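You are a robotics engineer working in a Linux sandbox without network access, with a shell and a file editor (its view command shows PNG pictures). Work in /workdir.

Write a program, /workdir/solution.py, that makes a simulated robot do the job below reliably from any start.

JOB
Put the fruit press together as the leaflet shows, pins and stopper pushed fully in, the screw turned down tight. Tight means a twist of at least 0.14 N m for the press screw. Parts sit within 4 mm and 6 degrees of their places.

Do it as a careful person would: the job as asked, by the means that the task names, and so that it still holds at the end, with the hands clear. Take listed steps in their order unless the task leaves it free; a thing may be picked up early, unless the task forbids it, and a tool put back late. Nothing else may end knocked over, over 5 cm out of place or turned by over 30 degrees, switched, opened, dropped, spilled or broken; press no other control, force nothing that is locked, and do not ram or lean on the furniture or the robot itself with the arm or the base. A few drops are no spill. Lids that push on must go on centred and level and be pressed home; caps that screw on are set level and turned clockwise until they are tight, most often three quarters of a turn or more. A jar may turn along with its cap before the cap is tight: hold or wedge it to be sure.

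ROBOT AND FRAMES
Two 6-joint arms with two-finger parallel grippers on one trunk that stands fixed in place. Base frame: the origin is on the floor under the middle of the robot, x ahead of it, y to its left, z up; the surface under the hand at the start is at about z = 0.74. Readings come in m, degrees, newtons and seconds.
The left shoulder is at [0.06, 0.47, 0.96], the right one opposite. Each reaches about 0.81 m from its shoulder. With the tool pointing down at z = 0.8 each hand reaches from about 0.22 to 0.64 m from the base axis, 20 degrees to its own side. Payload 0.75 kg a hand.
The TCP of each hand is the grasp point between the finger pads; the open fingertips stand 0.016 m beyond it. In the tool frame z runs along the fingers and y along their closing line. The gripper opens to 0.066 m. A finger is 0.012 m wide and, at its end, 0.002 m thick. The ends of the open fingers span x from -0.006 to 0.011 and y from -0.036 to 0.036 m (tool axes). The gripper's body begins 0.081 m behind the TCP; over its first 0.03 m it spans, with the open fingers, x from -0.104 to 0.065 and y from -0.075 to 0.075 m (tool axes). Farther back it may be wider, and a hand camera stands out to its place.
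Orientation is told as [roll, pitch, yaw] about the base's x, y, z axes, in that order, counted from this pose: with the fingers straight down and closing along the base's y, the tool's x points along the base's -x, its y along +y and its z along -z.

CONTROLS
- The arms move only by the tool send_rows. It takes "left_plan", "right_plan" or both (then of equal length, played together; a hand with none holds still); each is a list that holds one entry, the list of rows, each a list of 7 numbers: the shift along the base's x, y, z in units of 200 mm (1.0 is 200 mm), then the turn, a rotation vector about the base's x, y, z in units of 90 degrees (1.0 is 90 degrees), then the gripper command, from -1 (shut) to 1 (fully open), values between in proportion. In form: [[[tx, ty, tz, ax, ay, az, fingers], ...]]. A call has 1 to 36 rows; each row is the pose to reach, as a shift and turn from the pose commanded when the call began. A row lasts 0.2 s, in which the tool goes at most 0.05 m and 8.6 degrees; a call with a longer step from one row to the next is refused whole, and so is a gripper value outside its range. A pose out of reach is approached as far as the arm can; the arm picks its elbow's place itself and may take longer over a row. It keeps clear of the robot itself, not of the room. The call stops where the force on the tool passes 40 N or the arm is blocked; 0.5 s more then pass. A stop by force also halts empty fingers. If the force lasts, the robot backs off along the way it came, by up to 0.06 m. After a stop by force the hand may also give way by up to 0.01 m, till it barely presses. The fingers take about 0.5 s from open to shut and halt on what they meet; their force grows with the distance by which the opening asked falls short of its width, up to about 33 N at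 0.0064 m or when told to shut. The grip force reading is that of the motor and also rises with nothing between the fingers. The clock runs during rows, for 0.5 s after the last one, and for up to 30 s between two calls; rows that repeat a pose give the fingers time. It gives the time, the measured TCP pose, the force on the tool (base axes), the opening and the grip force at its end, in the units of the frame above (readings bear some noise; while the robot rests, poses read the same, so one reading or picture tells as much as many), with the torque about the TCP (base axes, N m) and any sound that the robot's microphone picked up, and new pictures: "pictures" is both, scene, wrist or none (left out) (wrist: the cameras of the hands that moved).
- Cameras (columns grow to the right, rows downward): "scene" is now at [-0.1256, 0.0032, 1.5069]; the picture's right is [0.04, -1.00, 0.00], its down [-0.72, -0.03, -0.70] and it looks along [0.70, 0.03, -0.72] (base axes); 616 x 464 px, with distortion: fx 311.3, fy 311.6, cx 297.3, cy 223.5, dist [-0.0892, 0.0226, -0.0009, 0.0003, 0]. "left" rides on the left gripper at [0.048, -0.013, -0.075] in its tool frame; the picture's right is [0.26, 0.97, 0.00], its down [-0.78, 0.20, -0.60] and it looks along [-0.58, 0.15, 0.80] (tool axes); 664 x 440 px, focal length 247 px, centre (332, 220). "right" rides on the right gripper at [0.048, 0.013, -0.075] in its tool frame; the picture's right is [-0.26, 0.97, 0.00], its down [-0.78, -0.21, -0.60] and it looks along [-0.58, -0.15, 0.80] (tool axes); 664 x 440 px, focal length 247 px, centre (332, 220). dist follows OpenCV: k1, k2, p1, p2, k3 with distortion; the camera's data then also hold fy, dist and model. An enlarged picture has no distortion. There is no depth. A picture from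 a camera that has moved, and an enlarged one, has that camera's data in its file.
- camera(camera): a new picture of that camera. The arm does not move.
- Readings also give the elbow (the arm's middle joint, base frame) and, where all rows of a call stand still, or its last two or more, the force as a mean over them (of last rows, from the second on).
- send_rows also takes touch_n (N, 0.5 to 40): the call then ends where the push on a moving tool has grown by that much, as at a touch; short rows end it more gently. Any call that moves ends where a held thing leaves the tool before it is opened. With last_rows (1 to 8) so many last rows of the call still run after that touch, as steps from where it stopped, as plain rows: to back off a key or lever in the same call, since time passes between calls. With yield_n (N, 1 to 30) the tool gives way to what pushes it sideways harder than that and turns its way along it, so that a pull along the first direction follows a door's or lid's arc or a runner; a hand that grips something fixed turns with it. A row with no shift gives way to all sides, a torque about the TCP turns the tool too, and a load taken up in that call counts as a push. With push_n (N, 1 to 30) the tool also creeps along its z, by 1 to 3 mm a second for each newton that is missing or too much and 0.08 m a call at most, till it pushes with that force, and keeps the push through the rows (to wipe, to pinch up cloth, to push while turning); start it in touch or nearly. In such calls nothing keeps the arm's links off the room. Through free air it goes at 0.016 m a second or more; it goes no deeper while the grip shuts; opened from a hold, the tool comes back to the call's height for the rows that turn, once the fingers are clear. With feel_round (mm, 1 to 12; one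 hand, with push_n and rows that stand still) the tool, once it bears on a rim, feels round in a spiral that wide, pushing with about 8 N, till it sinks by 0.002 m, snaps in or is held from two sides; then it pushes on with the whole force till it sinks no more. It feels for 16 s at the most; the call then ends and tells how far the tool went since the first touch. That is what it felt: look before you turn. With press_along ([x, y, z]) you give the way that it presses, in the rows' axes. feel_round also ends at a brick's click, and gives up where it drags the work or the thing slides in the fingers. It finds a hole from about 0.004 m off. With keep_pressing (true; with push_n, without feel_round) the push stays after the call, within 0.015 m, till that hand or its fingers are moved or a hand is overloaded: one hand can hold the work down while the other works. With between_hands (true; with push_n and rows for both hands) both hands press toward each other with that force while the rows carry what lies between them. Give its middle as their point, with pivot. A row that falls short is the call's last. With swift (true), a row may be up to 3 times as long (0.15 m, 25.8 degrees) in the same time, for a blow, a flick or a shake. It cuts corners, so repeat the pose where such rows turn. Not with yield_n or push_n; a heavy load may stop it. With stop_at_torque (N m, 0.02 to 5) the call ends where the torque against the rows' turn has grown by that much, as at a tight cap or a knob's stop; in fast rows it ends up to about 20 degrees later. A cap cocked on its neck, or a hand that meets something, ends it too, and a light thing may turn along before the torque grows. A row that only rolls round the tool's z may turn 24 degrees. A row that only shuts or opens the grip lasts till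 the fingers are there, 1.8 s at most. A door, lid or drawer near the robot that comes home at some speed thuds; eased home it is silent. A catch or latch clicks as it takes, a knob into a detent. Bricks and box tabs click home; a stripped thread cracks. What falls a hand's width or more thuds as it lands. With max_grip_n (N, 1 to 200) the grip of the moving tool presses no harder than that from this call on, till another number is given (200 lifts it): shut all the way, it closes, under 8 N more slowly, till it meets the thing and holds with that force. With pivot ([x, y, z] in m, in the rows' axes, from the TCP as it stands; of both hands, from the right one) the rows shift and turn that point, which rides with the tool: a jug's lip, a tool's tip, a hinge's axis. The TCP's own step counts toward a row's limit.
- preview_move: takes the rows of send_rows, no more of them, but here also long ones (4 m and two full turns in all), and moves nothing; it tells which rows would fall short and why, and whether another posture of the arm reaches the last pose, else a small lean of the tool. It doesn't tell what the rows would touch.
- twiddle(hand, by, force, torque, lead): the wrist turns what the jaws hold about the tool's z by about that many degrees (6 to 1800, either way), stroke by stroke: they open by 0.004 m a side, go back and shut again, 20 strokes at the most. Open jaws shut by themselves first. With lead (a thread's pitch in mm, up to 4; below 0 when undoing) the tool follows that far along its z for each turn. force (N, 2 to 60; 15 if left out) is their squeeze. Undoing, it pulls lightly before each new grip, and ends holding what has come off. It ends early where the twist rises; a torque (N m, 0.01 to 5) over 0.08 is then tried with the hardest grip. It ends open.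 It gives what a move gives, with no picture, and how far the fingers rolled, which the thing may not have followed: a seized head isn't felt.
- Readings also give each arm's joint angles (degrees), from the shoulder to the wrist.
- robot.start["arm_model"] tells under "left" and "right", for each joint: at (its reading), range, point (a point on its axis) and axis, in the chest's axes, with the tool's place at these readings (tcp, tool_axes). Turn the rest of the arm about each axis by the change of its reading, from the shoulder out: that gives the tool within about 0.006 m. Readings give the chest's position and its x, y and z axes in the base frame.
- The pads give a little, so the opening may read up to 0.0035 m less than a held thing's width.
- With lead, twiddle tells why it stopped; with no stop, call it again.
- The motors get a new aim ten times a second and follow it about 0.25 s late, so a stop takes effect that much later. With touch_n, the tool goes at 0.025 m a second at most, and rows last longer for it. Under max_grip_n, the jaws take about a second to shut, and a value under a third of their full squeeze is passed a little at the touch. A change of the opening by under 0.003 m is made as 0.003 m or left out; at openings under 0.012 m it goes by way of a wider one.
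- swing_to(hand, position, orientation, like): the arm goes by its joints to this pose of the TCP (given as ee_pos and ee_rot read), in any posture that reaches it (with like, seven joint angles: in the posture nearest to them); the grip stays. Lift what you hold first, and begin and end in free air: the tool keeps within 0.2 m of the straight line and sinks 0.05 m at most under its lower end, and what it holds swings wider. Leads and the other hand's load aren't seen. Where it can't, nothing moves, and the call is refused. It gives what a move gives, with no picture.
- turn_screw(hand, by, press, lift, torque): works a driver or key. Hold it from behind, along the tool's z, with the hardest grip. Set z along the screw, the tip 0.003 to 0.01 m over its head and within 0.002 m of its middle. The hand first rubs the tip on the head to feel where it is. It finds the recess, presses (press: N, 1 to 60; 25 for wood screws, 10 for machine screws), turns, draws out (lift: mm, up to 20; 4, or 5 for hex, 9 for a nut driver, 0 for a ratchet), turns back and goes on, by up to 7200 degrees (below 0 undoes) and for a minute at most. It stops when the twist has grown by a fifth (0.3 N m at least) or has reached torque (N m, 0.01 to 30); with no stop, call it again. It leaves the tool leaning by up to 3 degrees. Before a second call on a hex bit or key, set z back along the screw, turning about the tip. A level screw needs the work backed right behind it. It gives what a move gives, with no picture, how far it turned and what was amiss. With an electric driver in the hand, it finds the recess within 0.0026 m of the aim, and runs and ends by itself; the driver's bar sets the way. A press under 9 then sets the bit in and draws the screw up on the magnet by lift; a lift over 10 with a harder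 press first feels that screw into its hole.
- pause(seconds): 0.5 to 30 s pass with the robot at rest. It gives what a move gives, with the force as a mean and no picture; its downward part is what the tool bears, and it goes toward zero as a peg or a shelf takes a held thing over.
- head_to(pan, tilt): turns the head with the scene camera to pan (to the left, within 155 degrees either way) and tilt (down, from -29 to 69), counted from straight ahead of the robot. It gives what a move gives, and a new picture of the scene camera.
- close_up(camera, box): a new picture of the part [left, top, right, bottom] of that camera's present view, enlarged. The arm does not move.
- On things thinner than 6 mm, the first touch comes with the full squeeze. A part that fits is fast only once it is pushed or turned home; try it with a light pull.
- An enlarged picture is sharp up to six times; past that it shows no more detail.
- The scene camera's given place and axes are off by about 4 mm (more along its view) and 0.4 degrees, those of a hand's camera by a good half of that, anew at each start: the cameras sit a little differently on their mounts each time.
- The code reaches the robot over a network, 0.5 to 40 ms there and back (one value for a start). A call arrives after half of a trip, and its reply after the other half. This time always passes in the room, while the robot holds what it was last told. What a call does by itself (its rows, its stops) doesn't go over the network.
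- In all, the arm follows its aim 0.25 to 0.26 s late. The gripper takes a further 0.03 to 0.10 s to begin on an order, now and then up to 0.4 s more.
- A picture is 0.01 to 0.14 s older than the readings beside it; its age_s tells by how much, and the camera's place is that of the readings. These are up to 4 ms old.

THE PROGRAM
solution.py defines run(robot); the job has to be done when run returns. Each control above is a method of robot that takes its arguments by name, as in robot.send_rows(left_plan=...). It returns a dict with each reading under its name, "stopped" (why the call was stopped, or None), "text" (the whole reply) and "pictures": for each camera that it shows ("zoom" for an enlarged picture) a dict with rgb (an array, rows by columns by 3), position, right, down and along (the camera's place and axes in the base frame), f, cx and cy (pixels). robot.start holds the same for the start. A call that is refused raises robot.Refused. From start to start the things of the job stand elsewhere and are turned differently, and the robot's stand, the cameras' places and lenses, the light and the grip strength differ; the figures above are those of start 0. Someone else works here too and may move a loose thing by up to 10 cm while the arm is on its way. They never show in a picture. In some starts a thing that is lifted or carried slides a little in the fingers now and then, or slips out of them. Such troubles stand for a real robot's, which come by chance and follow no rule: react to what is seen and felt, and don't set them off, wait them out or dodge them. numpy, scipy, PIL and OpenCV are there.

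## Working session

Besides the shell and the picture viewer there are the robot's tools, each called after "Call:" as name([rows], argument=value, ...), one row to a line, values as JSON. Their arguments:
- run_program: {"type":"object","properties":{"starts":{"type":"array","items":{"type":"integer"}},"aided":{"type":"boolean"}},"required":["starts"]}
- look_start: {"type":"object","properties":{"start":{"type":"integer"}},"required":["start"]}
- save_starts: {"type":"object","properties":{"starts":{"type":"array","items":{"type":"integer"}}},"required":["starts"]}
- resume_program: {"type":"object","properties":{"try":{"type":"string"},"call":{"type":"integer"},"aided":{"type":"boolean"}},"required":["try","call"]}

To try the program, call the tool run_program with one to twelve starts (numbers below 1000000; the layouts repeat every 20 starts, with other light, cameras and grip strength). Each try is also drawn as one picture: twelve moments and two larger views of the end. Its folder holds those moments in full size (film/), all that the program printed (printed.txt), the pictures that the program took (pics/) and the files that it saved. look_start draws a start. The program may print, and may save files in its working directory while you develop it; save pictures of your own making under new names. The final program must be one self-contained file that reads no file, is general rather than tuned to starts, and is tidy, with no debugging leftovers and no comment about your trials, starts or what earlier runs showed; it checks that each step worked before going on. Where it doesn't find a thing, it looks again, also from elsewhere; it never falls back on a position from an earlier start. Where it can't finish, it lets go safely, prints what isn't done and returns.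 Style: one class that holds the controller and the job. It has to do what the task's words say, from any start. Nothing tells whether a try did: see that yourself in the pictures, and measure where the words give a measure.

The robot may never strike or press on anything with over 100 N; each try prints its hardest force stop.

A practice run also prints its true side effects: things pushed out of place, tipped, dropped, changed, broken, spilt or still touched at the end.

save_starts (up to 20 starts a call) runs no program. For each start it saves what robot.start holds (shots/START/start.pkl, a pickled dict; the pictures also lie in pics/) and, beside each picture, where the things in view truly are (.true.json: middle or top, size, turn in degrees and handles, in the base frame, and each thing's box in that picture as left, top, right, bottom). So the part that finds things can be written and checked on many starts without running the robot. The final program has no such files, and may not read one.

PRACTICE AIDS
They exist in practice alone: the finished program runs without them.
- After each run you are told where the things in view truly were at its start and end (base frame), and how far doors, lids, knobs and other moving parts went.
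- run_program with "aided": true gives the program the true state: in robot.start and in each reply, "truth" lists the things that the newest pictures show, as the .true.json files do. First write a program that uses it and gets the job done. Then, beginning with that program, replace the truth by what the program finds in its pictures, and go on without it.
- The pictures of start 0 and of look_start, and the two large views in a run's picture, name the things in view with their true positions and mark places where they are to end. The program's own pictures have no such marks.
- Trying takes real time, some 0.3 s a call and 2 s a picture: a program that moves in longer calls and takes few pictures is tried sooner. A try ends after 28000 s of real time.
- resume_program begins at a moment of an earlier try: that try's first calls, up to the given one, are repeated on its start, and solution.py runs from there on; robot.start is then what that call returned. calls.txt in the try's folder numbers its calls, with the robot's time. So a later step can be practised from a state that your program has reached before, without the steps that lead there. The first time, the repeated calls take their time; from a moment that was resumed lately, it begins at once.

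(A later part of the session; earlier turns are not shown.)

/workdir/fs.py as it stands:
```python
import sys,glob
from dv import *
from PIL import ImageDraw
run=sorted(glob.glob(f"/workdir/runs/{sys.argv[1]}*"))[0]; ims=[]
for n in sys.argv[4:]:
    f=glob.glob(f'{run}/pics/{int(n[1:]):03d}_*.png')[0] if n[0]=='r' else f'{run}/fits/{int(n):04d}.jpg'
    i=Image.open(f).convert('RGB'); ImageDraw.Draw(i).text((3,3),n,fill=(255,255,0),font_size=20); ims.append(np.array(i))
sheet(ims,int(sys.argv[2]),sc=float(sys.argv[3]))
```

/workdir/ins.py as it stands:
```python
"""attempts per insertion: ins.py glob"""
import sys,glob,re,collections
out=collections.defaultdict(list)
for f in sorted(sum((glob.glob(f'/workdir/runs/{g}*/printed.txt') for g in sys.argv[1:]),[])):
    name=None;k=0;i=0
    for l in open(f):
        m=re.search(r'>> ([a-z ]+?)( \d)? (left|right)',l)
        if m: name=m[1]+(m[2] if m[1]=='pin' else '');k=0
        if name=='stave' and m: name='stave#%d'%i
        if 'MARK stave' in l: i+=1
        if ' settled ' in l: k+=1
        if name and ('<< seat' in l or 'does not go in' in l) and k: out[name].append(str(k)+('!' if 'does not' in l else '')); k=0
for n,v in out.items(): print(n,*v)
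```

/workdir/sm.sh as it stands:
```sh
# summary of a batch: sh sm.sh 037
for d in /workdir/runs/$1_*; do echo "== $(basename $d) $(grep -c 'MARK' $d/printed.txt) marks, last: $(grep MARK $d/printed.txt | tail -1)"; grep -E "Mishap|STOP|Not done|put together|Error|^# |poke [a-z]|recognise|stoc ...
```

Call:
run_program(starts=[45,46,47,49,51,52])

```text
start 45: the program ran to its end; ended at 1207 s after 657 calls; force stops 0; side effects: none; picture: runs/042_start45/film.png
truly, at the start (base frame, m): basket stave middle [0.6, 0.441, 0.801], turned -90.0 degrees; basket stave middle [0.6, 0.377, 0.801], turned -90.0 degrees; basket stave middle [0.6, 0.313, 0.801], turned -90.0 degrees; basket stave middle [0.6, 0.249, 0.801], turned -90.0 degrees; basket stave middle [0.66, 0.441, 0.801], turned -90.0 degrees; basket stave middle [0.66, 0.377, 0.801], turned -90.0 degrees; basket stave middle [0.66, 0.313, 0.801], turned -90.0 degrees; basket stave middle [0.66, 0.249, 0.801], turned -90.0 degrees; wide black hoop middle [0.391, 0.148, 0.753], turned -109.0 degrees; narrow bright hoop middle [0.414, 0.398, 0.748], turned -128.0 degrees; press plunger middle [0.44, -0.134, 0.807], turned -71.0 degrees; thrust cap middle [0.475, -0.252, 0.75], turned -108.0 degrees; press yoke middle [0.565, -0.385, 0.856], turned 0.0 degrees; yoke pin middle [0.601, -0.213, 0.761], turned -90.0 degrees; yoke pin middle [0.601, -0.255, 0.761], turned -90.0 degrees; spout stopper middle [0.601, -0.297, 0.761], turned -90.0 degrees
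truly, at the end (base frame, m): basket stave middle [0.561, -0.007, 0.821], turned 157.0 degrees; basket stave middle [0.529, 0.074, 0.822], turned 67.0 degrees; basket stave middle [0.529, 0.026, 0.821], turned 113.0 degrees; basket stave middle [0.641, 0.074, 0.821], turned -67.0 degrees; basket stave middle [0.609, 0.106, 0.822], turned -22.0 degrees; basket stave middle [0.561, 0.106, 0.822], turned 24.0 degrees; basket stave middle [0.64, 0.027, 0.822], turned -113.0 degrees; basket stave middle [0.608, -0.006, 0.821], turned -157.0 degrees; wide black hoop middle [0.585, 0.05, 0.789], turned 87.0 degrees; narrow bright hoop middle [0.585, 0.049, 0.86], turned -98.0 degrees; press plunger middle [0.584, 0.049, 0.843], turned -56.0 degrees; thrust cap middle [0.583, 0.049, 0.909], turned -19.0 degrees; press yoke middle [0.585, 0.051, 0.876], turned 90.0 degrees; yoke pin middle [0.572, -0.047, 0.799], turned -88.0 degrees; yoke pin middle [0.336, 0.005, 0.749], turned -90.0 degrees; spout stopper middle [0.601, -0.297, 0.761], turned -90.0 degrees
-0.    0.75] [1. 0. 0.] 1.749 1.515
# 646 left hand out of reach, approached as far as the arm can: row 31 (row 31: the arm would meet the robot's body; short by 0.007 m and 1.0 degrees)
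# 647 left hand out of reach, approached as far as the arm can: row 1 (row 1: the arm would meet the robot's body; short by 0.014 m and 1.0 degrees)
Mishap: the left arm was stopped on its way.
== MARK mishap 647 t 1166.2
651 glance leaflet 0.00/0
== MARK ready 651 t 1173.8
654 glance stave 3 0.60/37 stave 6 0.59/31 leaflet 0.00/0
654 spot [ 0.35 -0.    0.75] [1. 0. 0.] 1.749 1.515
# 655 left hand out of reach, approached as far as the arm can: row 31 (row 31: the arm would meet the robot's body; short by 0.006 m and 1.0 degrees)
# 656 left hand out of reach, approached as far as the arm can: row 1 (row 1: the arm would meet the robot's body; short by 0.012 m and 1.0 degrees)
Mishap: the left arm was stopped on its way.
== MARK mishap 656 t 1199.2
Not done: pin 1, screw, stopper, tightening the screw

start 46: the program ran to its end; ended at 3056 s after 1085 calls; force stops 0; side effects: none; picture: runs/042_start46/film.png
truly, at the start (base frame, m): basket stave middle [0.6, 0.441, 0.801], turned -90.0 degrees; basket stave middle [0.6, 0.377, 0.801], turned -90.0 degrees; basket stave middle [0.6, 0.313, 0.801], turned -90.0 degrees; basket stave middle [0.6, 0.249, 0.801], turned -90.0 degrees; basket stave middle [0.66, 0.441, 0.801], turned -90.0 degrees; basket stave middle [0.66, 0.377, 0.801], turned -90.0 degrees; basket stave middle [0.66, 0.313, 0.801], turned -90.0 degrees; basket stave middle [0.66, 0.249, 0.801], turned -90.0 degrees; wide black hoop middle [0.453, 0.244, 0.753], turned -114.0 degrees; narrow bright hoop middle [0.405, 0.447, 0.748], turned -79.0 degrees; press plunger middle [0.402, -0.109, 0.807], turned -103.0 degrees; thrust cap middle [0.391, -0.292, 0.75], turned -67.0 degrees; press yoke middle [0.565, -0.385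, 0.856], turned 0.0 degrees; yoke pin middle [0.601, -0.213, 0.761], turned -90.0 degrees; yoke pin middle [0.601, -0.255, 0.761], turned -90.0 degrees; spout stopper middle [0.601, -0.297, 0.761], turned -90.0 degrees
truly, at the end (base frame, m): basket stave middle [0.511, 0.081, 0.795], turned 69.0 degrees; basket stave middle [0.498, 0.044, 0.804], turned 71.0 degrees; basket stave middle [0.594, 0.064, 0.797], turned -89.0 degrees; basket stave middle [0.567, 0.089, 0.81], turned -63.0 degrees; basket stave middle [0.535, 0.109, 0.813], turned 23.0 degrees; basket stave middle [0.595, 0.026, 0.809], turned -93.0 degrees; basket stave middle [0.578, 0.02, 0.797], turned -97.0 degrees; wide black hoop middle [0.568, 0.056, 0.798], turned -74.0 degrees; narrow bright hoop middle [0.53, 0.069, 0.807], turned -114.0 degrees; press plunger middle [0.267, 0.004, 0.807], turned -136.0 degrees; thrust cap middle [0.391, -0.292, 0.75], turned -67.0 degrees; press yoke middle [0.565, -0.385, 0.856], turned 0.0 degrees; yoke pin middle [0.601, -0.213, 0.761], turned -90.0 degrees; yoke pin middle [0.601, -0.255, 0.761], turned -90.0 degrees; spout stopper middle [0.601, -0.297, 0.761], turned -90.0 degrees; press screw middle [0.685, -0.165, 0.799], turned -90.0 degrees
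inf 12.648
1085 spot [0.4  0.26 0.75] [-1.  0.  0.] inf 12.646
1085 spot [0.28 0.26 0.75] [1. 0. 0.] inf inf
1085 spot [0.4  0.26 0.75] [-1.  0.  0.] inf inf
1085 spot [0.22 0.26 0.75] [1. 0. 0.] inf 12.647
1085 spot [0.34 0.26 0.75] [-1.  0.  0.] inf 12.643
1085 spot [0.22 0.26 0.75] [1. 0. 0.] inf inf
1085 spot [0.34 0.26 0.75] [-1.  0.  0.] inf inf
1085 spot [0.34 0.26 0.75] [1. 0. 0.] inf 19.688
1085 spot [0.46 0.26 0.75] [-1.  0.  0.] inf 12.654
1085 spot [0.34 0.26 0.75] [1. 0. 0.] inf inf
1085 spot [0.46 0.26 0.75] [-1.  0.  0.] inf inf
1085 spot [ 0.22 -0.26  0.75] [1. 0. 0.] inf inf
1085 spot [ 0.34 -0.26  0.75] [-1.  0.  0.] inf inf
1085 spot [ 0.22 -0.26  0.75] [1. 0. 0.] inf inf
1085 spot [ 0.34 -0.26  0.75] [-1.  0.  0.] inf inf
Mishap: no grasp serves for the stave 0.
== MARK mishap 1085 t 2763.3
Not done: stave 0, stave 1, stave 2, stave 3, stave 4, stave 5, stave 6, stave 7, wide hoop, narrow hoop, plunger, cap, yoke, pin 0, pin 1, screw, stopper, tightening the screw

start 47: the program ran to its end; ended at 1212 s after 685 calls; force stops 0; side effects: none; picture: runs/042_start47/film.png
truly, at the start (base frame, m): basket stave middle [0.6, 0.441, 0.801], turned -90.0 degrees; basket stave middle [0.6, 0.377, 0.801], turned -90.0 degrees; basket stave middle [0.6, 0.313, 0.801], turned -90.0 degrees; basket stave middle [0.6, 0.249, 0.801], turned -90.0 degrees; basket stave middle [0.66, 0.441, 0.801], turned -90.0 degrees; basket stave middle [0.66, 0.377, 0.801], turned -90.0 degrees; basket stave middle [0.66, 0.313, 0.801], turned -90.0 degrees; basket stave middle [0.66, 0.249, 0.801], turned -90.0 degrees; wide black hoop middle [0.398, 0.287, 0.753], turned -85.0 degrees; narrow bright hoop middle [0.397, 0.482, 0.748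], turned -84.0 degrees; press plunger middle [0.458, -0.126, 0.807], turned -78.0 degrees; thrust cap middle [0.505, -0.229, 0.75], turned -108.0 degrees; press yoke middle [0.565, -0.385, 0.856], turned 0.0 degrees; yoke pin middle [0.601, -0.213, 0.761], turned -90.0 degrees; yoke pin middle [0.601, -0.255, 0.761], turned -90.0 degrees; spout stopper middle [0.601, -0.297, 0.761], turned -90.0 degrees
truly, at the end (base frame, m): basket stave middle [0.528, 0.074, 0.822], turned 67.0 degrees; basket stave middle [0.562, -0.006, 0.821], turned 157.0 degrees; basket stave middle [0.641, 0.073, 0.821], turned -67.0 degrees; basket stave middle [0.609, 0.106, 0.821], turned -22.0 degrees; basket stave middle [0.529, 0.027, 0.821], turned 113.0 degrees; basket stave middle [0.562, 0.107, 0.822], turned 23.0 degrees; basket stave middle [0.641, 0.026, 0.821], turned -112.0 degrees; basket stave middle [0.609, -0.006, 0.821], turned -157.0 degrees; wide black hoop middle [0.585, 0.05, 0.789], turned 112.0 degrees; narrow bright hoop middle [0.585, 0.051, 0.86], turned 171.0 degrees; press plunger middle [0.584, 0.05, 0.843], turned -78.0 degrees; thrust cap middle [0.584, 0.049, 0.909], turned -3.0 degrees; press yoke middle [0.586, 0.051, 0.876], turned 90.0 degrees; yoke pin middle [0.572, -0.048, 0.799], turned -88.0 degrees; yoke pin middle [0.572, 0.148, 0.799], turned -95.0 degrees; spout stopper middle [0.433, 0.05, 0.772], turned -89.0 degrees
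.7  0.5 -0.1  1.  -0.2] w 16.4
660 leave 0.389 0.024
663   sight stopper all 0.66 part 0.66/42 hand [ 1.3  1.9 -0.8  0.2 -0.1  0. ] part [ 1.7  1.8 -0.7  0.2 -0.5 -0.1] w 16.4
666   sight stopper all 0.63 part 0.57/46 hand [ 0.8  0.  -0.7  0.2 -0.2  0. ] part [ 0.8  0.  -0.6  0.2 -0.3 -0. ] w 16.4
669 settled False [-3.1  0.  -0.4  0.2 -0.6  0.1]
670 pressed [ 3.5  0.4 -0.7 -0.  -0.  -0. ]
671 slid 0 [10.6 -0.1  0.2 -0.2  0.3  0.2]
672 slid 0 [20.3 -0.1  0.1 -0.1  0.1  0.2]
673 slid 0 [23.6 -0.2  0.4 -0.  -0.1  0.1]
675   sight stopper all 0.67 part 0.59/42 hand [-0.1  0.4 -0.1 -0.1 -0.1 -0.2] part [-0.   0.3  0.  -0.1 -0.3 -0.2] w 16.4
675 in 24.0 [23.6  0.1  0.4 -0.1 -0.4 -0.1]
678   sight stopper all 0.68 part 0.49/35 hand [-0.  -0.3 -0.3 -0.  -0.2  0.1] part [-0.1 -0.3  0.1 -0.  -0.6  0. ] w 16.4
678 pushed 5 [ 0.4 -0.1  0.4  0.  -0.8  0. ]
682 << seat stopper share 0.78 short 0.5 aside 0.1 lean 1.8
== MARK stopper 682 t 1211.3
685 glance leaflet 0.00/0
The press is put together.

start 49: the program ran to its end; ended at 809 s after 498 calls; force stops 0; side effects: none; picture: runs/042_start49/film.png
truly, at the start (base frame, m): basket stave middle [0.6, 0.441, 0.801], turned -90.0 degrees; basket stave middle [0.6, 0.377, 0.801], turned -90.0 degrees; basket stave middle [0.6, 0.313, 0.801], turned -90.0 degrees; basket stave middle [0.6, 0.249, 0.801], turned -90.0 degrees; basket stave middle [0.66, 0.441, 0.801], turned -90.0 degrees; basket stave middle [0.66, 0.377, 0.801], turned -90.0 degrees; basket stave middle [0.66, 0.313, 0.801], turned -90.0 degrees; basket stave middle [0.66, 0.249, 0.801], turned -90.0 degrees; wide black hoop middle [0.358, 0.153, 0.753], turned -84.0 degrees; narrow bright hoop middle [0.439, 0.429, 0.748],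 turned -69.0 degrees; press plunger middle [0.422, -0.172, 0.807], turned -80.0 degrees; thrust cap middle [0.475, -0.295, 0.75], turned -107.0 degrees; press yoke middle [0.565, -0.385, 0.856], turned 0.0 degrees; yoke pin middle [0.601, -0.213, 0.761], turned -90.0 degrees; yoke pin middle [0.601, -0.255, 0.761], turned -90.0 degrees; spout stopper middle [0.601, -0.297, 0.761], turned -90.0 degrees
truly, at the end (base frame, m): basket stave middle [0.529, 0.074, 0.822], turned 66.0 degrees; basket stave middle [0.561, -0.007, 0.821], turned 157.0 degrees; basket stave middle [0.642, 0.073, 0.821], turned -66.0 degrees; basket stave middle [0.562, 0.107, 0.821], turned 23.0 degrees; basket stave middle [0.528, 0.026, 0.821], turned 113.0 degrees; basket stave middle [0.609, 0.107, 0.821], turned -22.0 degrees; basket stave middle [0.641, 0.027, 0.821], turned -112.0 degrees; basket stave middle [0.608, -0.006, 0.821], turned -157.0 degrees; wide black hoop middle [0.351, 0.172, 0.753], turned -84.0 degrees; narrow bright hoop middle [0.439, 0.429, 0.748], turned -69.0 degrees; press plunger middle [0.422, -0.172, 0.807], turned -80.0 degrees; thrust cap middle [0.475, -0.295, 0.75], turned -107.0 degrees; press yoke middle [0.565, -0.385, 0.856], turned 0.0 degrees; yoke pin middle [0.601, -0.213, 0.761], turned -90.0 degrees; yoke pin middle [0.601, -0.255, 0.761], turned -90.0 degrees; spout stopper middle [0.601, -0.297, 0.761], turned -90.0 degrees
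p 472 t 771.5
477 glance leaflet 0.00/0
478 stock wide hoop 0.734 212.878
== MARK ready 478 t 777.9
481 glance leaflet 0.00/0
482 leans [ 0.36  0.03  0.02  0.1  -0.36  0.08  0.09  0.01]
482 >> wide hoop left 2.127 [71.   -2.11 32.33] [ 0.    0.5  -0.87] 0.0
485   sight wide hoop all 0.60 part 0.41/414 hand [-0.1 -0.7 -1.1  0.2  0.1  0.1] part [-1.2 -0.2  0.3  0.   0.  -0. ] w 25.9
Mishap: the wide hoop is not where it was.
== MARK mishap 485 t 786.6
489 glance leaflet 0.00/0
490 stock wide hoop 0.727 212.923
== MARK ready 490 t 793.1
493 glance leaflet 0.00/0
494 leans [ 0.36  0.19  0.03  0.1  -0.36  0.09  0.08  0.01]
494 >> wide hoop left 1.952 [71.   -2.11 32.33] [ 0.    0.5  -0.87] 0.0
497   sight wide hoop all 0.60 part 0.42/415 hand [-0.3  0.2 -0.3  0.1  0.   0.3] part [-0.2 -0.  -0.1 -0.   0.  -0. ] w 25.9
Mishap: the wide hoop is not where it was.
== MARK mishap 497 t 802.4
Not done: wide hoop, narrow hoop, plunger, cap, yoke, pin 0, pin 1, screw, stopper, tightening the screw

start 51: the program ran to its end; ended at 2031 s after 1079 calls; force stops 1, the hardest at 40 N; side effects: none; picture: runs/042_start51/film.png
truly, at the start (base frame, m): basket stave middle [0.6, 0.441, 0.801], turned -90.0 degrees; basket stave middle [0.6, 0.377, 0.801], turned -90.0 degrees; basket stave middle [0.6, 0.313, 0.801], turned -90.0 degrees; basket stave middle [0.6, 0.249, 0.801], turned -90.0 degrees; basket stave middle [0.66, 0.441, 0.801], turned -90.0 degrees; basket stave middle [0.66, 0.377, 0.801], turned -90.0 degrees; basket stave middle [0.66, 0.313, 0.801], turned -90.0 degrees; basket stave middle [0.66, 0.249, 0.801], turned -90.0 degrees; wide black hoop middle [0.41, 0.212, 0.753], turned -105.0 degrees; narrow bright hoop middle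 [0.482, 0.414, 0.748], turned -73.0 degrees; press plunger middle [0.439, -0.105, 0.807], turned -106.0 degrees; thrust cap middle [0.461, -0.329, 0.75], turned -98.0 degrees; press yoke middle [0.565, -0.385, 0.856], turned 0.0 degrees; yoke pin middle [0.597, -0.214, 0.761], turned -84.0 degrees; yoke pin middle [0.601, -0.255, 0.761], turned -90.0 degrees; spout stopper middle [0.601, -0.297, 0.761], turned -90.0 degrees
truly, at the end (base frame, m): basket stave middle [0.528, 0.074, 0.822], turned 68.0 degrees; basket stave middle [0.562, -0.006, 0.822], turned 158.0 degrees; basket stave middle [0.641, 0.073, 0.821], turned -67.0 degrees; basket stave middle [0.562, 0.106, 0.821], turned 23.0 degrees; basket stave middle [0.529, 0.027, 0.821], turned 114.0 degrees; basket stave middle [0.609, 0.106, 0.821], turned -23.0 degrees; basket stave middle [0.642, 0.027, 0.822], turned -112.0 degrees; basket stave middle [0.609, -0.006, 0.822], turned -158.0 degrees; wide black hoop middle [0.586, 0.051, 0.789], turned -59.0 degrees; narrow bright hoop middle [0.585, 0.052, 0.86], turned -118.0 degrees; press plunger middle [0.584, 0.051, 0.843], turned -92.0 degrees; thrust cap middle [0.585, 0.05, 0.909], turned 37.0 degrees; press yoke middle [0.585, 0.05, 0.876], turned 90.0 degrees; yoke pin middle [0.572, -0.048, 0.799], turned -89.0 degrees; yoke pin middle [0.572, 0.149, 0.799], turned -95.0 degrees; spout stopper middle [0.432, 0.05, 0.771], turned -90.0 degrees
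0.2 -0.1  0.2  0.8  0.9] w 16.2
1055 leave 0.113 0.024
1058   sight stopper all 0.81 part 0.61/47 hand [-0.3  1.3  0.3  0.3  0.   0. ] part [-0.3  1.4  0.3  0.3  0.   0.1] w 16.2
1061   sight stopper all 0.76 part 0.57/50 hand [-0.2  0.2 -0.2  0.1 -0.1  0. ] part [-0.2  0.1 -0.1  0.1 -0.2 -0. ] w 16.2
1064 settled False [-3.3 -0.4  0.9  0.3  0.4  0.4]
1065 pressed [ 5.8 -0.2  0.8  0.  -0.2 -0.2]
1066 slid 0 [14.8 -0.3  1.1  0.  -0.2 -0.1]
1067 slid 0 [23.3 -0.2  1.  -0.3  0.1  0. ]
1069   sight stopper all 0.69 part 0.56/49 hand [ 0.  -0.1 -0.   0.  -0.  -0.1] part [ 0.1 -0.1 -0.3 -0.   0.4  0. ] w 16.2
1069 in 24.0 [23.4 -0.3  0.8 -0.3  0.6  0. ]
1072   sight stopper all 0.68 part 0.58/48 hand [ 0.1 -0.1 -0.1 -0.  -0.   0. ] part [ 0.1 -0.1 -0.2 -0.1 -0.  -0.1] w 16.2
1072 pushed 5 [-0.3 -0.2  0.5 -0.  -0.1 -0.1]
1076 << seat stopper share 0.67 short 0.9 aside 0.2 lean 3.2
== MARK stopper 1076 t 2030.8
1079 glance screw 0.60/50 pin 0 0.57/46 leaflet 0.00/0
The press is put together.

start 52: the program ran to its end; ended at 1433 s after 786 calls; force stops 0; side effects: none; picture: runs/042_start52/film.png
truly, at the start (base frame, m): basket stave middle [0.6, 0.441, 0.801], turned -90.0 degrees; basket stave middle [0.6, 0.377, 0.801], turned -90.0 degrees; basket stave middle [0.6, 0.313, 0.801], turned -90.0 degrees; basket stave middle [0.6, 0.249, 0.801], turned -90.0 degrees; basket stave middle [0.66, 0.441, 0.801], turned -90.0 degrees; basket stave middle [0.66, 0.377, 0.801], turned -90.0 degrees; basket stave middle [0.66, 0.313, 0.801], turned -90.0 degrees; basket stave middle [0.66, 0.249, 0.801], turned -90.0 degrees; wide black hoop middle [0.404, 0.164, 0.753], turned -80.0 degrees; narrow bright hoop middle [0.348, 0.368, 0.748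], turned -85.0 degrees; press plunger middle [0.341, -0.113, 0.807], turned -94.0 degrees; thrust cap middle [0.517, -0.208, 0.75], turned -65.0 degrees; press yoke middle [0.565, -0.385, 0.856], turned 0.0 degrees; yoke pin middle [0.601, -0.213, 0.761], turned -90.0 degrees; yoke pin middle [0.601, -0.255, 0.761], turned -90.0 degrees; spout stopper middle [0.601, -0.297, 0.761], turned -90.0 degrees
truly, at the end (base frame, m): basket stave middle [0.562, -0.007, 0.822], turned 158.0 degrees; basket stave middle [0.528, 0.073, 0.821], turned 68.0 degrees; basket stave middle [0.528, 0.027, 0.821], turned 113.0 degrees; basket stave middle [0.641, 0.073, 0.821], turned -67.0 degrees; basket stave middle [0.608, 0.105, 0.822], turned -23.0 degrees; basket stave middle [0.561, 0.107, 0.821], turned 22.0 degrees; basket stave middle [0.641, 0.027, 0.821], turned -112.0 degrees; basket stave middle [0.609, -0.006, 0.821], turned -157.0 degrees; wide black hoop middle [0.584, 0.049, 0.789], turned -21.0 degrees; narrow bright hoop middle [0.585, 0.05, 0.86], turned 156.0 degrees; press plunger middle [0.585, 0.05, 0.843], turned -49.0 degrees; thrust cap middle [0.584, 0.05, 0.909], turned 24.0 degrees; press yoke middle [0.584, 0.051, 0.876], turned 90.0 degrees; yoke pin middle [0.572, -0.047, 0.799], turned -89.0 degrees; yoke pin middle [0.572, 0.148, 0.799], turned -108.0 degrees; spout stopper middle [0.433, 0.05, 0.772], turned -90.0 degrees
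sight stopper all 0.61 part 0.55/43 hand [ 0.6  0.2  0.1  0.1 -0.1 -0.1] part [ 1.1  0.1  0.2  0.1 -0.6 -0.2] w 16.5
768   sight stopper all 0.62 part 0.57/49 hand [-0.1  0.  -0.2  0.  -0.  -0. ] part [ 0.   0.  -0.2  0.  -0.2 -0.1] w 16.5
769 settled True [-3.7  0.5  0.6  0.1 -0.1 -0.2]
770 pressed [ 3.7 -0.3  0.7 -0.  -0.  -0.1]
771 slid 0 [12.9 -0.3  0.7  0.1 -0.1 -0.1]
772 slid 0 [23.3 -0.5  0.7  0.   0.   0.1]
774   sight stopper all 0.55 part 0.57/40 hand [-0.2  0.5  0.2  0.1  0.1 -0.1] part [ 0.1  0.4  0.1  0.1 -0.1 -0.1] w 16.5
774 in 24.0 [23.4 -0.1  0.8  0.1 -0.1 -0. ]
777   sight stopper all 0.56 part 0.62/43 hand [-0.1 -0.1  0.1  0.   0.  -0.1] part [ 0.2 -0.1 -0.2  0.  -0.1 -0. ] w 16.5
777 pushed 5 [-0.3  0.3  0.3 -0.  -0.2  0. ]
781 << seat stopper share 0.72 short 0.5 aside 0.2 lean 1.9
== MARK stopper 781 t 1432.0
784 glance cap 0.59/37 stave 5 0.49/90 screw 0.42/34 leaflet 0.00/0
785 stock stave 5 0.812 60.979
786 stock screw 0.676 101.076
The press is put together.
```

```bash
cd /workdir; sh sm.sh 042 150 16; python ins.py 042
```

```text
== 042_start45 38 marks, last: == MARK mishap 656 t 1199.2
# 3 right hand out of reach, approached as far as the arm can: row 6 (row 6: joint 5 at its end (1 is at the shoulder); short by 0.007 m and 0.0 degre
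45 stock cradle 0.801 229.165
Mishap: the wide hoop is not where it was.
282 stock wide hoop 0.125 252.0
283 recognise wide hoop 0.146 37.0 [0.41 0.14 0.74] [-0.05  0.02  1.  ]
285 recognise wide hoop 0.871 222.0 [0.39 0.23 0.74] [ 0. -0.  1.]
388 poke plunger 2.0 left [ 0.37 -0.6  -0.71] 9.5
404 stock stave 5 0.723 61.979
445 stock plunger 0.794 31.0
Mishap: the pin 1 cannot be put in as it is held.
570 stock pin 1 0.527 52.0
# 574 left hand out of reach, approached as far as the arm can: row 31 (row 31: the arm would meet the robot's body; short by 0.009 m and 1.0 degrees)
# 575 left hand out of reach, approached as far as the arm can: row 1 (row 1: the arm would meet the robot's body; short by 0.012 m and 1.0 degrees)
Mishap: the left arm was stopped on its way.
# 583 left hand out of reach, approached as far as the arm can: row 31 (row 31: the arm would meet the robot's body; short by 0.008 m and 1.0 degrees)
# 584 left hand out of reach, approached as far as the arm can: row 1 (row 1: the arm would meet the robot's body; short by 0.014 m and 2.0 degrees)
== 042_start46 29 marks, last: == MARK mishap 1085 t 2763.3
290 stock stave 0 0.478 64.805
291 recognise stave 0 0.401 27.587 [ 0.57 -0.    0.76] [0.08 0.13 0.99]
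293 recognise stave 0 0.424 34.369 [0.64 0.02 0.86] [-1.   -0.02  0.05]
294 recognise stave 0 0.419 13.0 [ 0.69 -0.03  0.79] [0.06 1.   0.03]
295 recognise stave 0 0.383 27.778 [0.51 0.03 0.9 ] [ 0.91 -0.02 -0.42]
296 recognise stave 0 0.465 24.762 [ 0.57 -0.    0.87] [-0.64 -0.01  0.77]
298 recognise stave 0 0.296 29.0 [ 0.55 -0.36  0.79] [-1.    0.03  0.07]
299 recognise stave 0 0.405 40.0 [ 0.41 -0.36  0.8 ] [1.   0.03 0.06]
300 recognise stave 0 0.668 47.644 [ 0.5  -0.22  0.83] [ 0.67 -0.02 -0.74]
301 stock stave 6 0.488 78.496
302 recognise stave 6 0.646 51.098 [0.65 0.03 0.76] [0.15 0.03 0.99]
303 stock stave 7 0.705 88.627
304 poke stave 7 2.0 right [ 0.47  0.77 -0.42] 22.5
314 poke stave 6 41.848 left [ 0.67 -0.47 -0.57] 28.5
325 poke stave 6 12.406 left [ 0.67 -0.47 -0.57] 18.0
336 poke stave 6 10.688 left [ 0.65 -0.5  -0.57] 12.5
== 042_start47 19 marks, last: == MARK stopper 682 t 1211.3
# 3 right hand out of reach, approached as far as the arm can: row 4 (row 4: joint 5 at its end (1 is at the shoulder); short by 0.006 m and 0.0 degre
# 275 heard: thud
611 poke yoke 1.5 left [ 0.94 -0.21 -0.26] 8.5
The press is put together.
== 042_start49 32 marks, last: == MARK mishap 497 t 802.4
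# 3 right hand out of reach, approached as far as the arm can: row 6 (row 6: joint 5 at its end (1 is at the shoulder); short by 0.016 m and 0.0 degre
# 282 STOP stopped in row 5 (left hand): the held thing left the tool; the commanded pose is now the measured one
Mishap: the wide hoop has slipped out of the fingers.
290 stock wide hoop 0.23 249.0
291 recognise wide hoop 0.255 28.0 [0.58 0.05 0.82] [0.1  0.09 0.99]
293 recognise wide hoop 0.277 48.0 [0.7  0.15 0.76] [-0.02 -0.01  1.  ]
294 recognise wide hoop 0.227 55.0 [0.68 0.12 0.87] [0.03 0.02 1.  ]
295 recognise wide hoop 0.732 157.979 [0.76 0.22 0.82] [-0.17  0.98  0.14]
Mishap: the fingers have missed the wide hoop.
316 stock wide hoop 0.728 212.819
Mishap: the fingers have missed the wide hoop.
335 stock wide hoop 0.724 212.779
Mishap: the fingers have missed the wide hoop.
354 stock wide hoop 0.696 212.69
Mishap: the fingers have missed the wide hoop.
373 stock wide hoop 0.716 212.674
== 042_start51 27 marks, last: == MARK stopper 1076 t 2030.8
# 3 right hand out of reach, approached as far as the arm can: row 4 (row 4: the arm is stretched; short by 0.018 m and 0.0 degrees)
45 stock pin 0 0.809 59.847
288 stock stave 2 0.838 69.29
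289 poke stave 2 4.507 left [ 0.27 -0.87 -0.42] 21.5
327 poke wide hoop 1.0 right [ 0.41  0.4  -0.82] 9.0
344 stock stave 1 0.76 72.0
# 653 STOP stopped in row 6 (right hand): the arm was blocked; the commanded pose is now the measured one
Mishap: the right arm was stopped on its way.
# 660 STOP stopped in row 6 (right hand): the force on the tool passed its limit at 40 N (the readings are from after the stop); the commanded pose is
704 stock screw 0.681 102.276
827 poke yoke 3.259 left [-0.02 -0.97 -0.26] 12.0
Mishap: the pin 1 is not where it was.
862 stock pin 1 0.563 51.946
Mishap: the pin 0 is not where it was.
871 stock pin 0 0.63 50.981
Mishap: the pin 1 is not where it was.
== 042_start52 21 marks, last: == MARK stopper 781 t 1432.0
# 3 right hand out of reach, approached as far as the arm can: row 4 (row 4: the arm is stretched; short by 0.019 m and 0.0 degrees)
296 stock stave 0 0.726 62.581
297 stock stave 4 0.671 51.733
298 poke stave 0 2.738 left [ 0.34 -0.62 -0.71] 19.0
309 poke stave 4 3.339 left [ 0.82  0.07 -0.57] 19.5
387 stock stave 4 0.831 38.502
566 stock yoke 0.765 240.0
683 poke yoke 3.026 left [-0.01 -0.97 -0.26] 12.5
Mishap: the pin 1 is not where it was.
716 stock screw 0.688 102.064
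717 stock pin 1 0.836 51.735
785 stock stave 5 0.812 60.979
786 stock screw 0.676 101.076
The press is put together.
stave#0 1 1 1 1 1 1
stave#1 1 1 1 1 1 1
stave#2 1 1 1 1 1 1
stave#3 1 2 1 1 2 1
stave#4 1 1 1 1 1 1
stave#5 1 1 1 1 1 1
stave#6 1 1 1 1 1 1
stave#7 1 1 1 1 1 1
wide hoop 1 1 1 1 1
narrow hoop 1 1 1 1 1
plunger 1 6! 1 1 1
cap 2 1 1 1
yoke 1 1 2 1
pin 0 1 1 1 1
pin 1 1 1 1
screw 1 1 1
stopper 1 1 1
```

```bash
cd /workdir && grep -v '^$' runs/042_start46/printed.txt | awk '$1>=225 && $1<=345 || /MARK|Mishap/' | grep -vE "slid|spot|match" | cut -c1-150 | sed -n '8,75p'
```

```text
227   sight stave 0 all 0.81 part 0.93/119 hand [ 1.4 -0.5 -0.8  0.1 -0.1 -0. ] part [-0.2 -0.1 -0.2  0.2  0.  -0.3] w 25.6
233   sight stave 0 all 0.90 part 0.91/91 hand [ 0.4 -0.3  0.3 -0.2  0.  -0. ] part [-1.1  0.4  0.7 -0.2  0.7 -0.4] w 8.3
233 leave 0.527 0.012
236   sight stave 0 all 0.83 part 0.69/95 hand [ 0.1 -0.2  0.5  0.1  0.  -0. ] part [ 5.9 -1.2 -5.5 -0.3 -3.  -1.2] w 8.3
239   sight stave 0 all 0.81 part 0.55/98 hand [-0.1 -0.1 -0.1 -0.   0.  -0. ] part [ 0.2 -0.1 -0.   0.  -0.1  0.2] w 8.3
242 settled False [-0.3 -0.1  1.7 -0.2 -0.4 -0.2]
243 pressed [-0.2 -0.9 -3.2 -0.3 -0.1 -0. ]
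253   sight stave 0 all 0.79 part 0.68/90 hand [ 0.1 -0.2  0.2  0.  -0.  -0. ] part [-5.5  3.2 -0.3  1.5  2.5 -0.1] w 8.3
253 in 12.0 [-4.5  4.7 -8.5  1.5  2.3  0. ]
257 << seat stave 0 share 0.41 short 0.1 aside 0.4 lean 3.8
== MARK stave 0 257 t 447.0
257 >> stave 2 left 1.842 [ -2.5   0.  108. ] [ 0.    0.5  -0.87] 0.0
260   sight stave 2 all 0.81 part 0.82/106 hand [ 0.4  0.3 -0.6 -0.  -0.   0. ] part [-0.1  0.  -0.4  0.1  0.1 -0.1] w 26.2
267   sight stave 2 all 0.89 part 0.90/111 hand [ 0.3  0.1 -0.1 -0.1  0.1  0.1] part [-2.  -1.2  0.5 -0.5  1.1 -0.5] w 8.3
267 leave 0.41 0.012
270   sight stave 2 all 0.65 part 0.85/118 hand [-0.5 -0.5  0.1  0.1 -0.1  0.3] part [-0.8 -0.3  0.9  0.1  0.2  0.6] w 8.3
273   sight stave 2 all 0.65 part 0.80/110 hand [ 0.1 -0.2 -0.2  0.3 -0.2  0.1] part [ 0.3  0.1 -0.2  0.1 -0.1 -0.1] w 8.3
276 settled False [ 0.3 -1.   6.7  0.2  0.1 -0.2]
277 pressed [-0.2 -0.4 -5.8 -0.2  0.2  0.3]
281   sight stave 2 all 0.68 part 0.82/92 hand [-0.   0.1  0.   0.2 -0.1  0. ] part [ 0.7  0.3  0.  -0.  -0.5  0.3] w 8.3
281 in 12.0 [  0.3  -0.5 -11.4  -0.1  -0.4   0.4]
285 << seat stave 2 share 0.78 short 0.6 aside 1.1 lean 0.7
== MARK stave 2 285 t 488.4
289 glance stave 0 0.38/55 stave 6 0.24/52 stave 7 0.31/45 leaflet 0.00/0
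290 stock stave 0 0.478 64.805
291 recognise stave 0 0.401 27.587 [ 0.57 -0.    0.76] [0.08 0.13 0.99]
293 recognise stave 0 0.424 34.369 [0.64 0.02 0.86] [-1.   -0.02  0.05]
294 recognise stave 0 0.419 13.0 [ 0.69 -0.03  0.79] [0.06 1.   0.03]
295 recognise stave 0 0.383 27.778 [0.51 0.03 0.9 ] [ 0.91 -0.02 -0.42]
296 recognise stave 0 0.465 24.762 [ 0.57 -0.    0.87] [-0.64 -0.01  0.77]
298 recognise stave 0 0.296 29.0 [ 0.55 -0.36  0.79] [-1.    0.03  0.07]
299 recognise stave 0 0.405 40.0 [ 0.41 -0.36  0.8 ] [1.   0.03 0.06]
300 recognise stave 0 0.668 47.644 [ 0.5  -0.22  0.83] [ 0.67 -0.02 -0.74]
301 stock stave 6 0.488 78.496
302 recognise stave 6 0.646 51.098 [0.65 0.03 0.76] [0.15 0.03 0.99]
303 stock stave 7 0.705 88.627
304 leans [ 0.12 -0.14  0.06  0.32 10.68  5.24  1.  ]
304 poke stave 7 2.0 right [ 0.47  0.77 -0.42] 22.5
307   sight stave 7 all 0.74 part 0.72/140 hand [1.8 0.6 2.  0.6 0.2 0.4] part [-0.2  0.2  0.4  0.3  0.5  0.3] w 0.0
310 poked [ 1.7 -2.1 -0.5  0.1 -0.  -0.2]
314 leans [-0.23 -0.14  0.07  0.3   1.59 10.87  0.44]
314 poke stave 6 41.848 left [ 0.67 -0.47 -0.57] 28.5
317   sight stave 6 all 0.79 part 0.83/85 hand [ 1.1 -0.6 -0.2 -0.1  0.  -0.2] part [-0.3 -0.1  0.9  0.   0.1 -0.1] w 0.0
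321 poked [-0.  -0.3  3.5 -0.2 -0.4  0.2]
325 leans [-0.58 -0.13  0.12  0.29  1.43  6.19  0.51]
325 poke stave 6 12.406 left [ 0.67 -0.47 -0.57] 18.0
328   sight stave 6 all 0.79 part 0.69/96 hand [-0.1 -1.1 -0.3 -0.1  0.  -0.1] part [-1.  -0.3  2.   0.  -0.9  0.2] w 0.0
332 poked [ 1.1  0.3  2.5 -0.1 -0.3  0.2]
336 leans [ 0.09 -0.13  0.13  0.31  0.25  4.93  0.5 ]
336 poke stave 6 10.688 left [ 0.65 -0.5  -0.57] 12.5
339   sight stave 6 all 0.72 part 0.75/66 hand [ 0.1 -0.7  0.1 -0.   0.   0. ] part [-0.9  0.2  1.6  0.4 -0.4 -0.7] w 0.0
343 poked [-0.3 -0.6  3.  -0.2 -0.2 -0.3]
== MARK wide hoop 375 t 709.3
== MARK narrow hoop 464 t 983.1
Mishap: the plunger does not go in.
== MARK mishap 756 t 1638.7
Mishap: the stave 5 is not found.
== MARK mishap 860 t 2024.3
Mishap: the stave 6 is not found.
== MARK mishap 904 t 2197.6
Mishap: the stave 6 is not found.
== MARK mishap 958 t 2420.8
Mishap: the stave 6 is not found.
== MARK mishap 1001 t 2600.0
Mishap: the stave 6 is not found.
== MARK mishap 1042 t 2763.3
== MARK ready 1067 t 2763.3
Mishap: no grasp serves for the stave 0.
```

View /workdir/runs/042_start46/film.png

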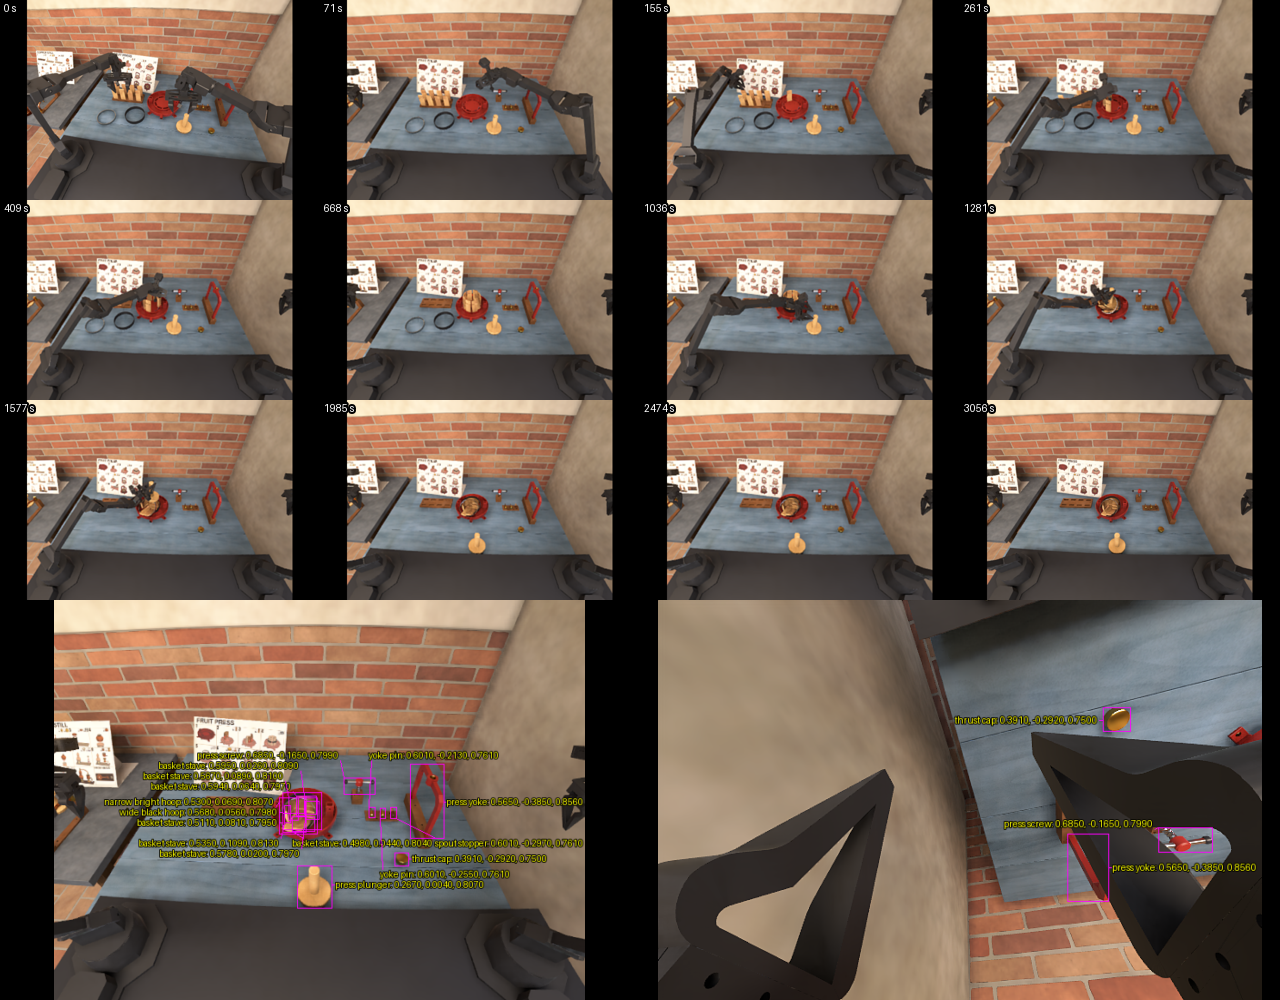

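```bash
cd /workdir && grep -v '^$' runs/042_start46/printed.txt | awk '$1>=243 && $1<=253' | cut -c1-150; python fs.py 042_start46 3 0.75 235 238 239 252 253 256 257 290 303
```

```text
243 pressed [-0.2 -0.9 -3.2 -0.3 -0.1 -0. ]
244 slid 1 [ 3.1 -0.7 -7.2 -0.4 -0.8  0.1]
245 slid 2 [ 1.9 -1.3 -3.1 -0.4 -0.4  0.1]
246 slid 0 [-0.2 -0.8 -5.8 -0.1 -0.2  0.2]
247 slid 1 [ 2.4 -1.8 -6.3 -0.3 -0.7  0.1]
248 slid 2 [ 1.9 -0.6 -6.4 -0.3 -0.7  0.1]
249 slid 3 [ 1.9 -1.2 -6.2 -0.3 -0.5  0.2]
250 slid 4 [ 1.8  0.9 -6.8 -0.1 -0.2  0.3]
251 slid 5 [ 1.1  1.5 -8.2 -0.1 -0.2  0.1]
253   sight stave 0 all 0.79 part 0.68/90 hand [ 0.1 -0.2  0.2  0.  -0.  -0. ] part [-5.5  3.2 -0.3  1.5  2.5 -0.1] w 8.3
253 in 12.0 [-4.5  4.7 -8.5  1.5  2.3  0. ]
```

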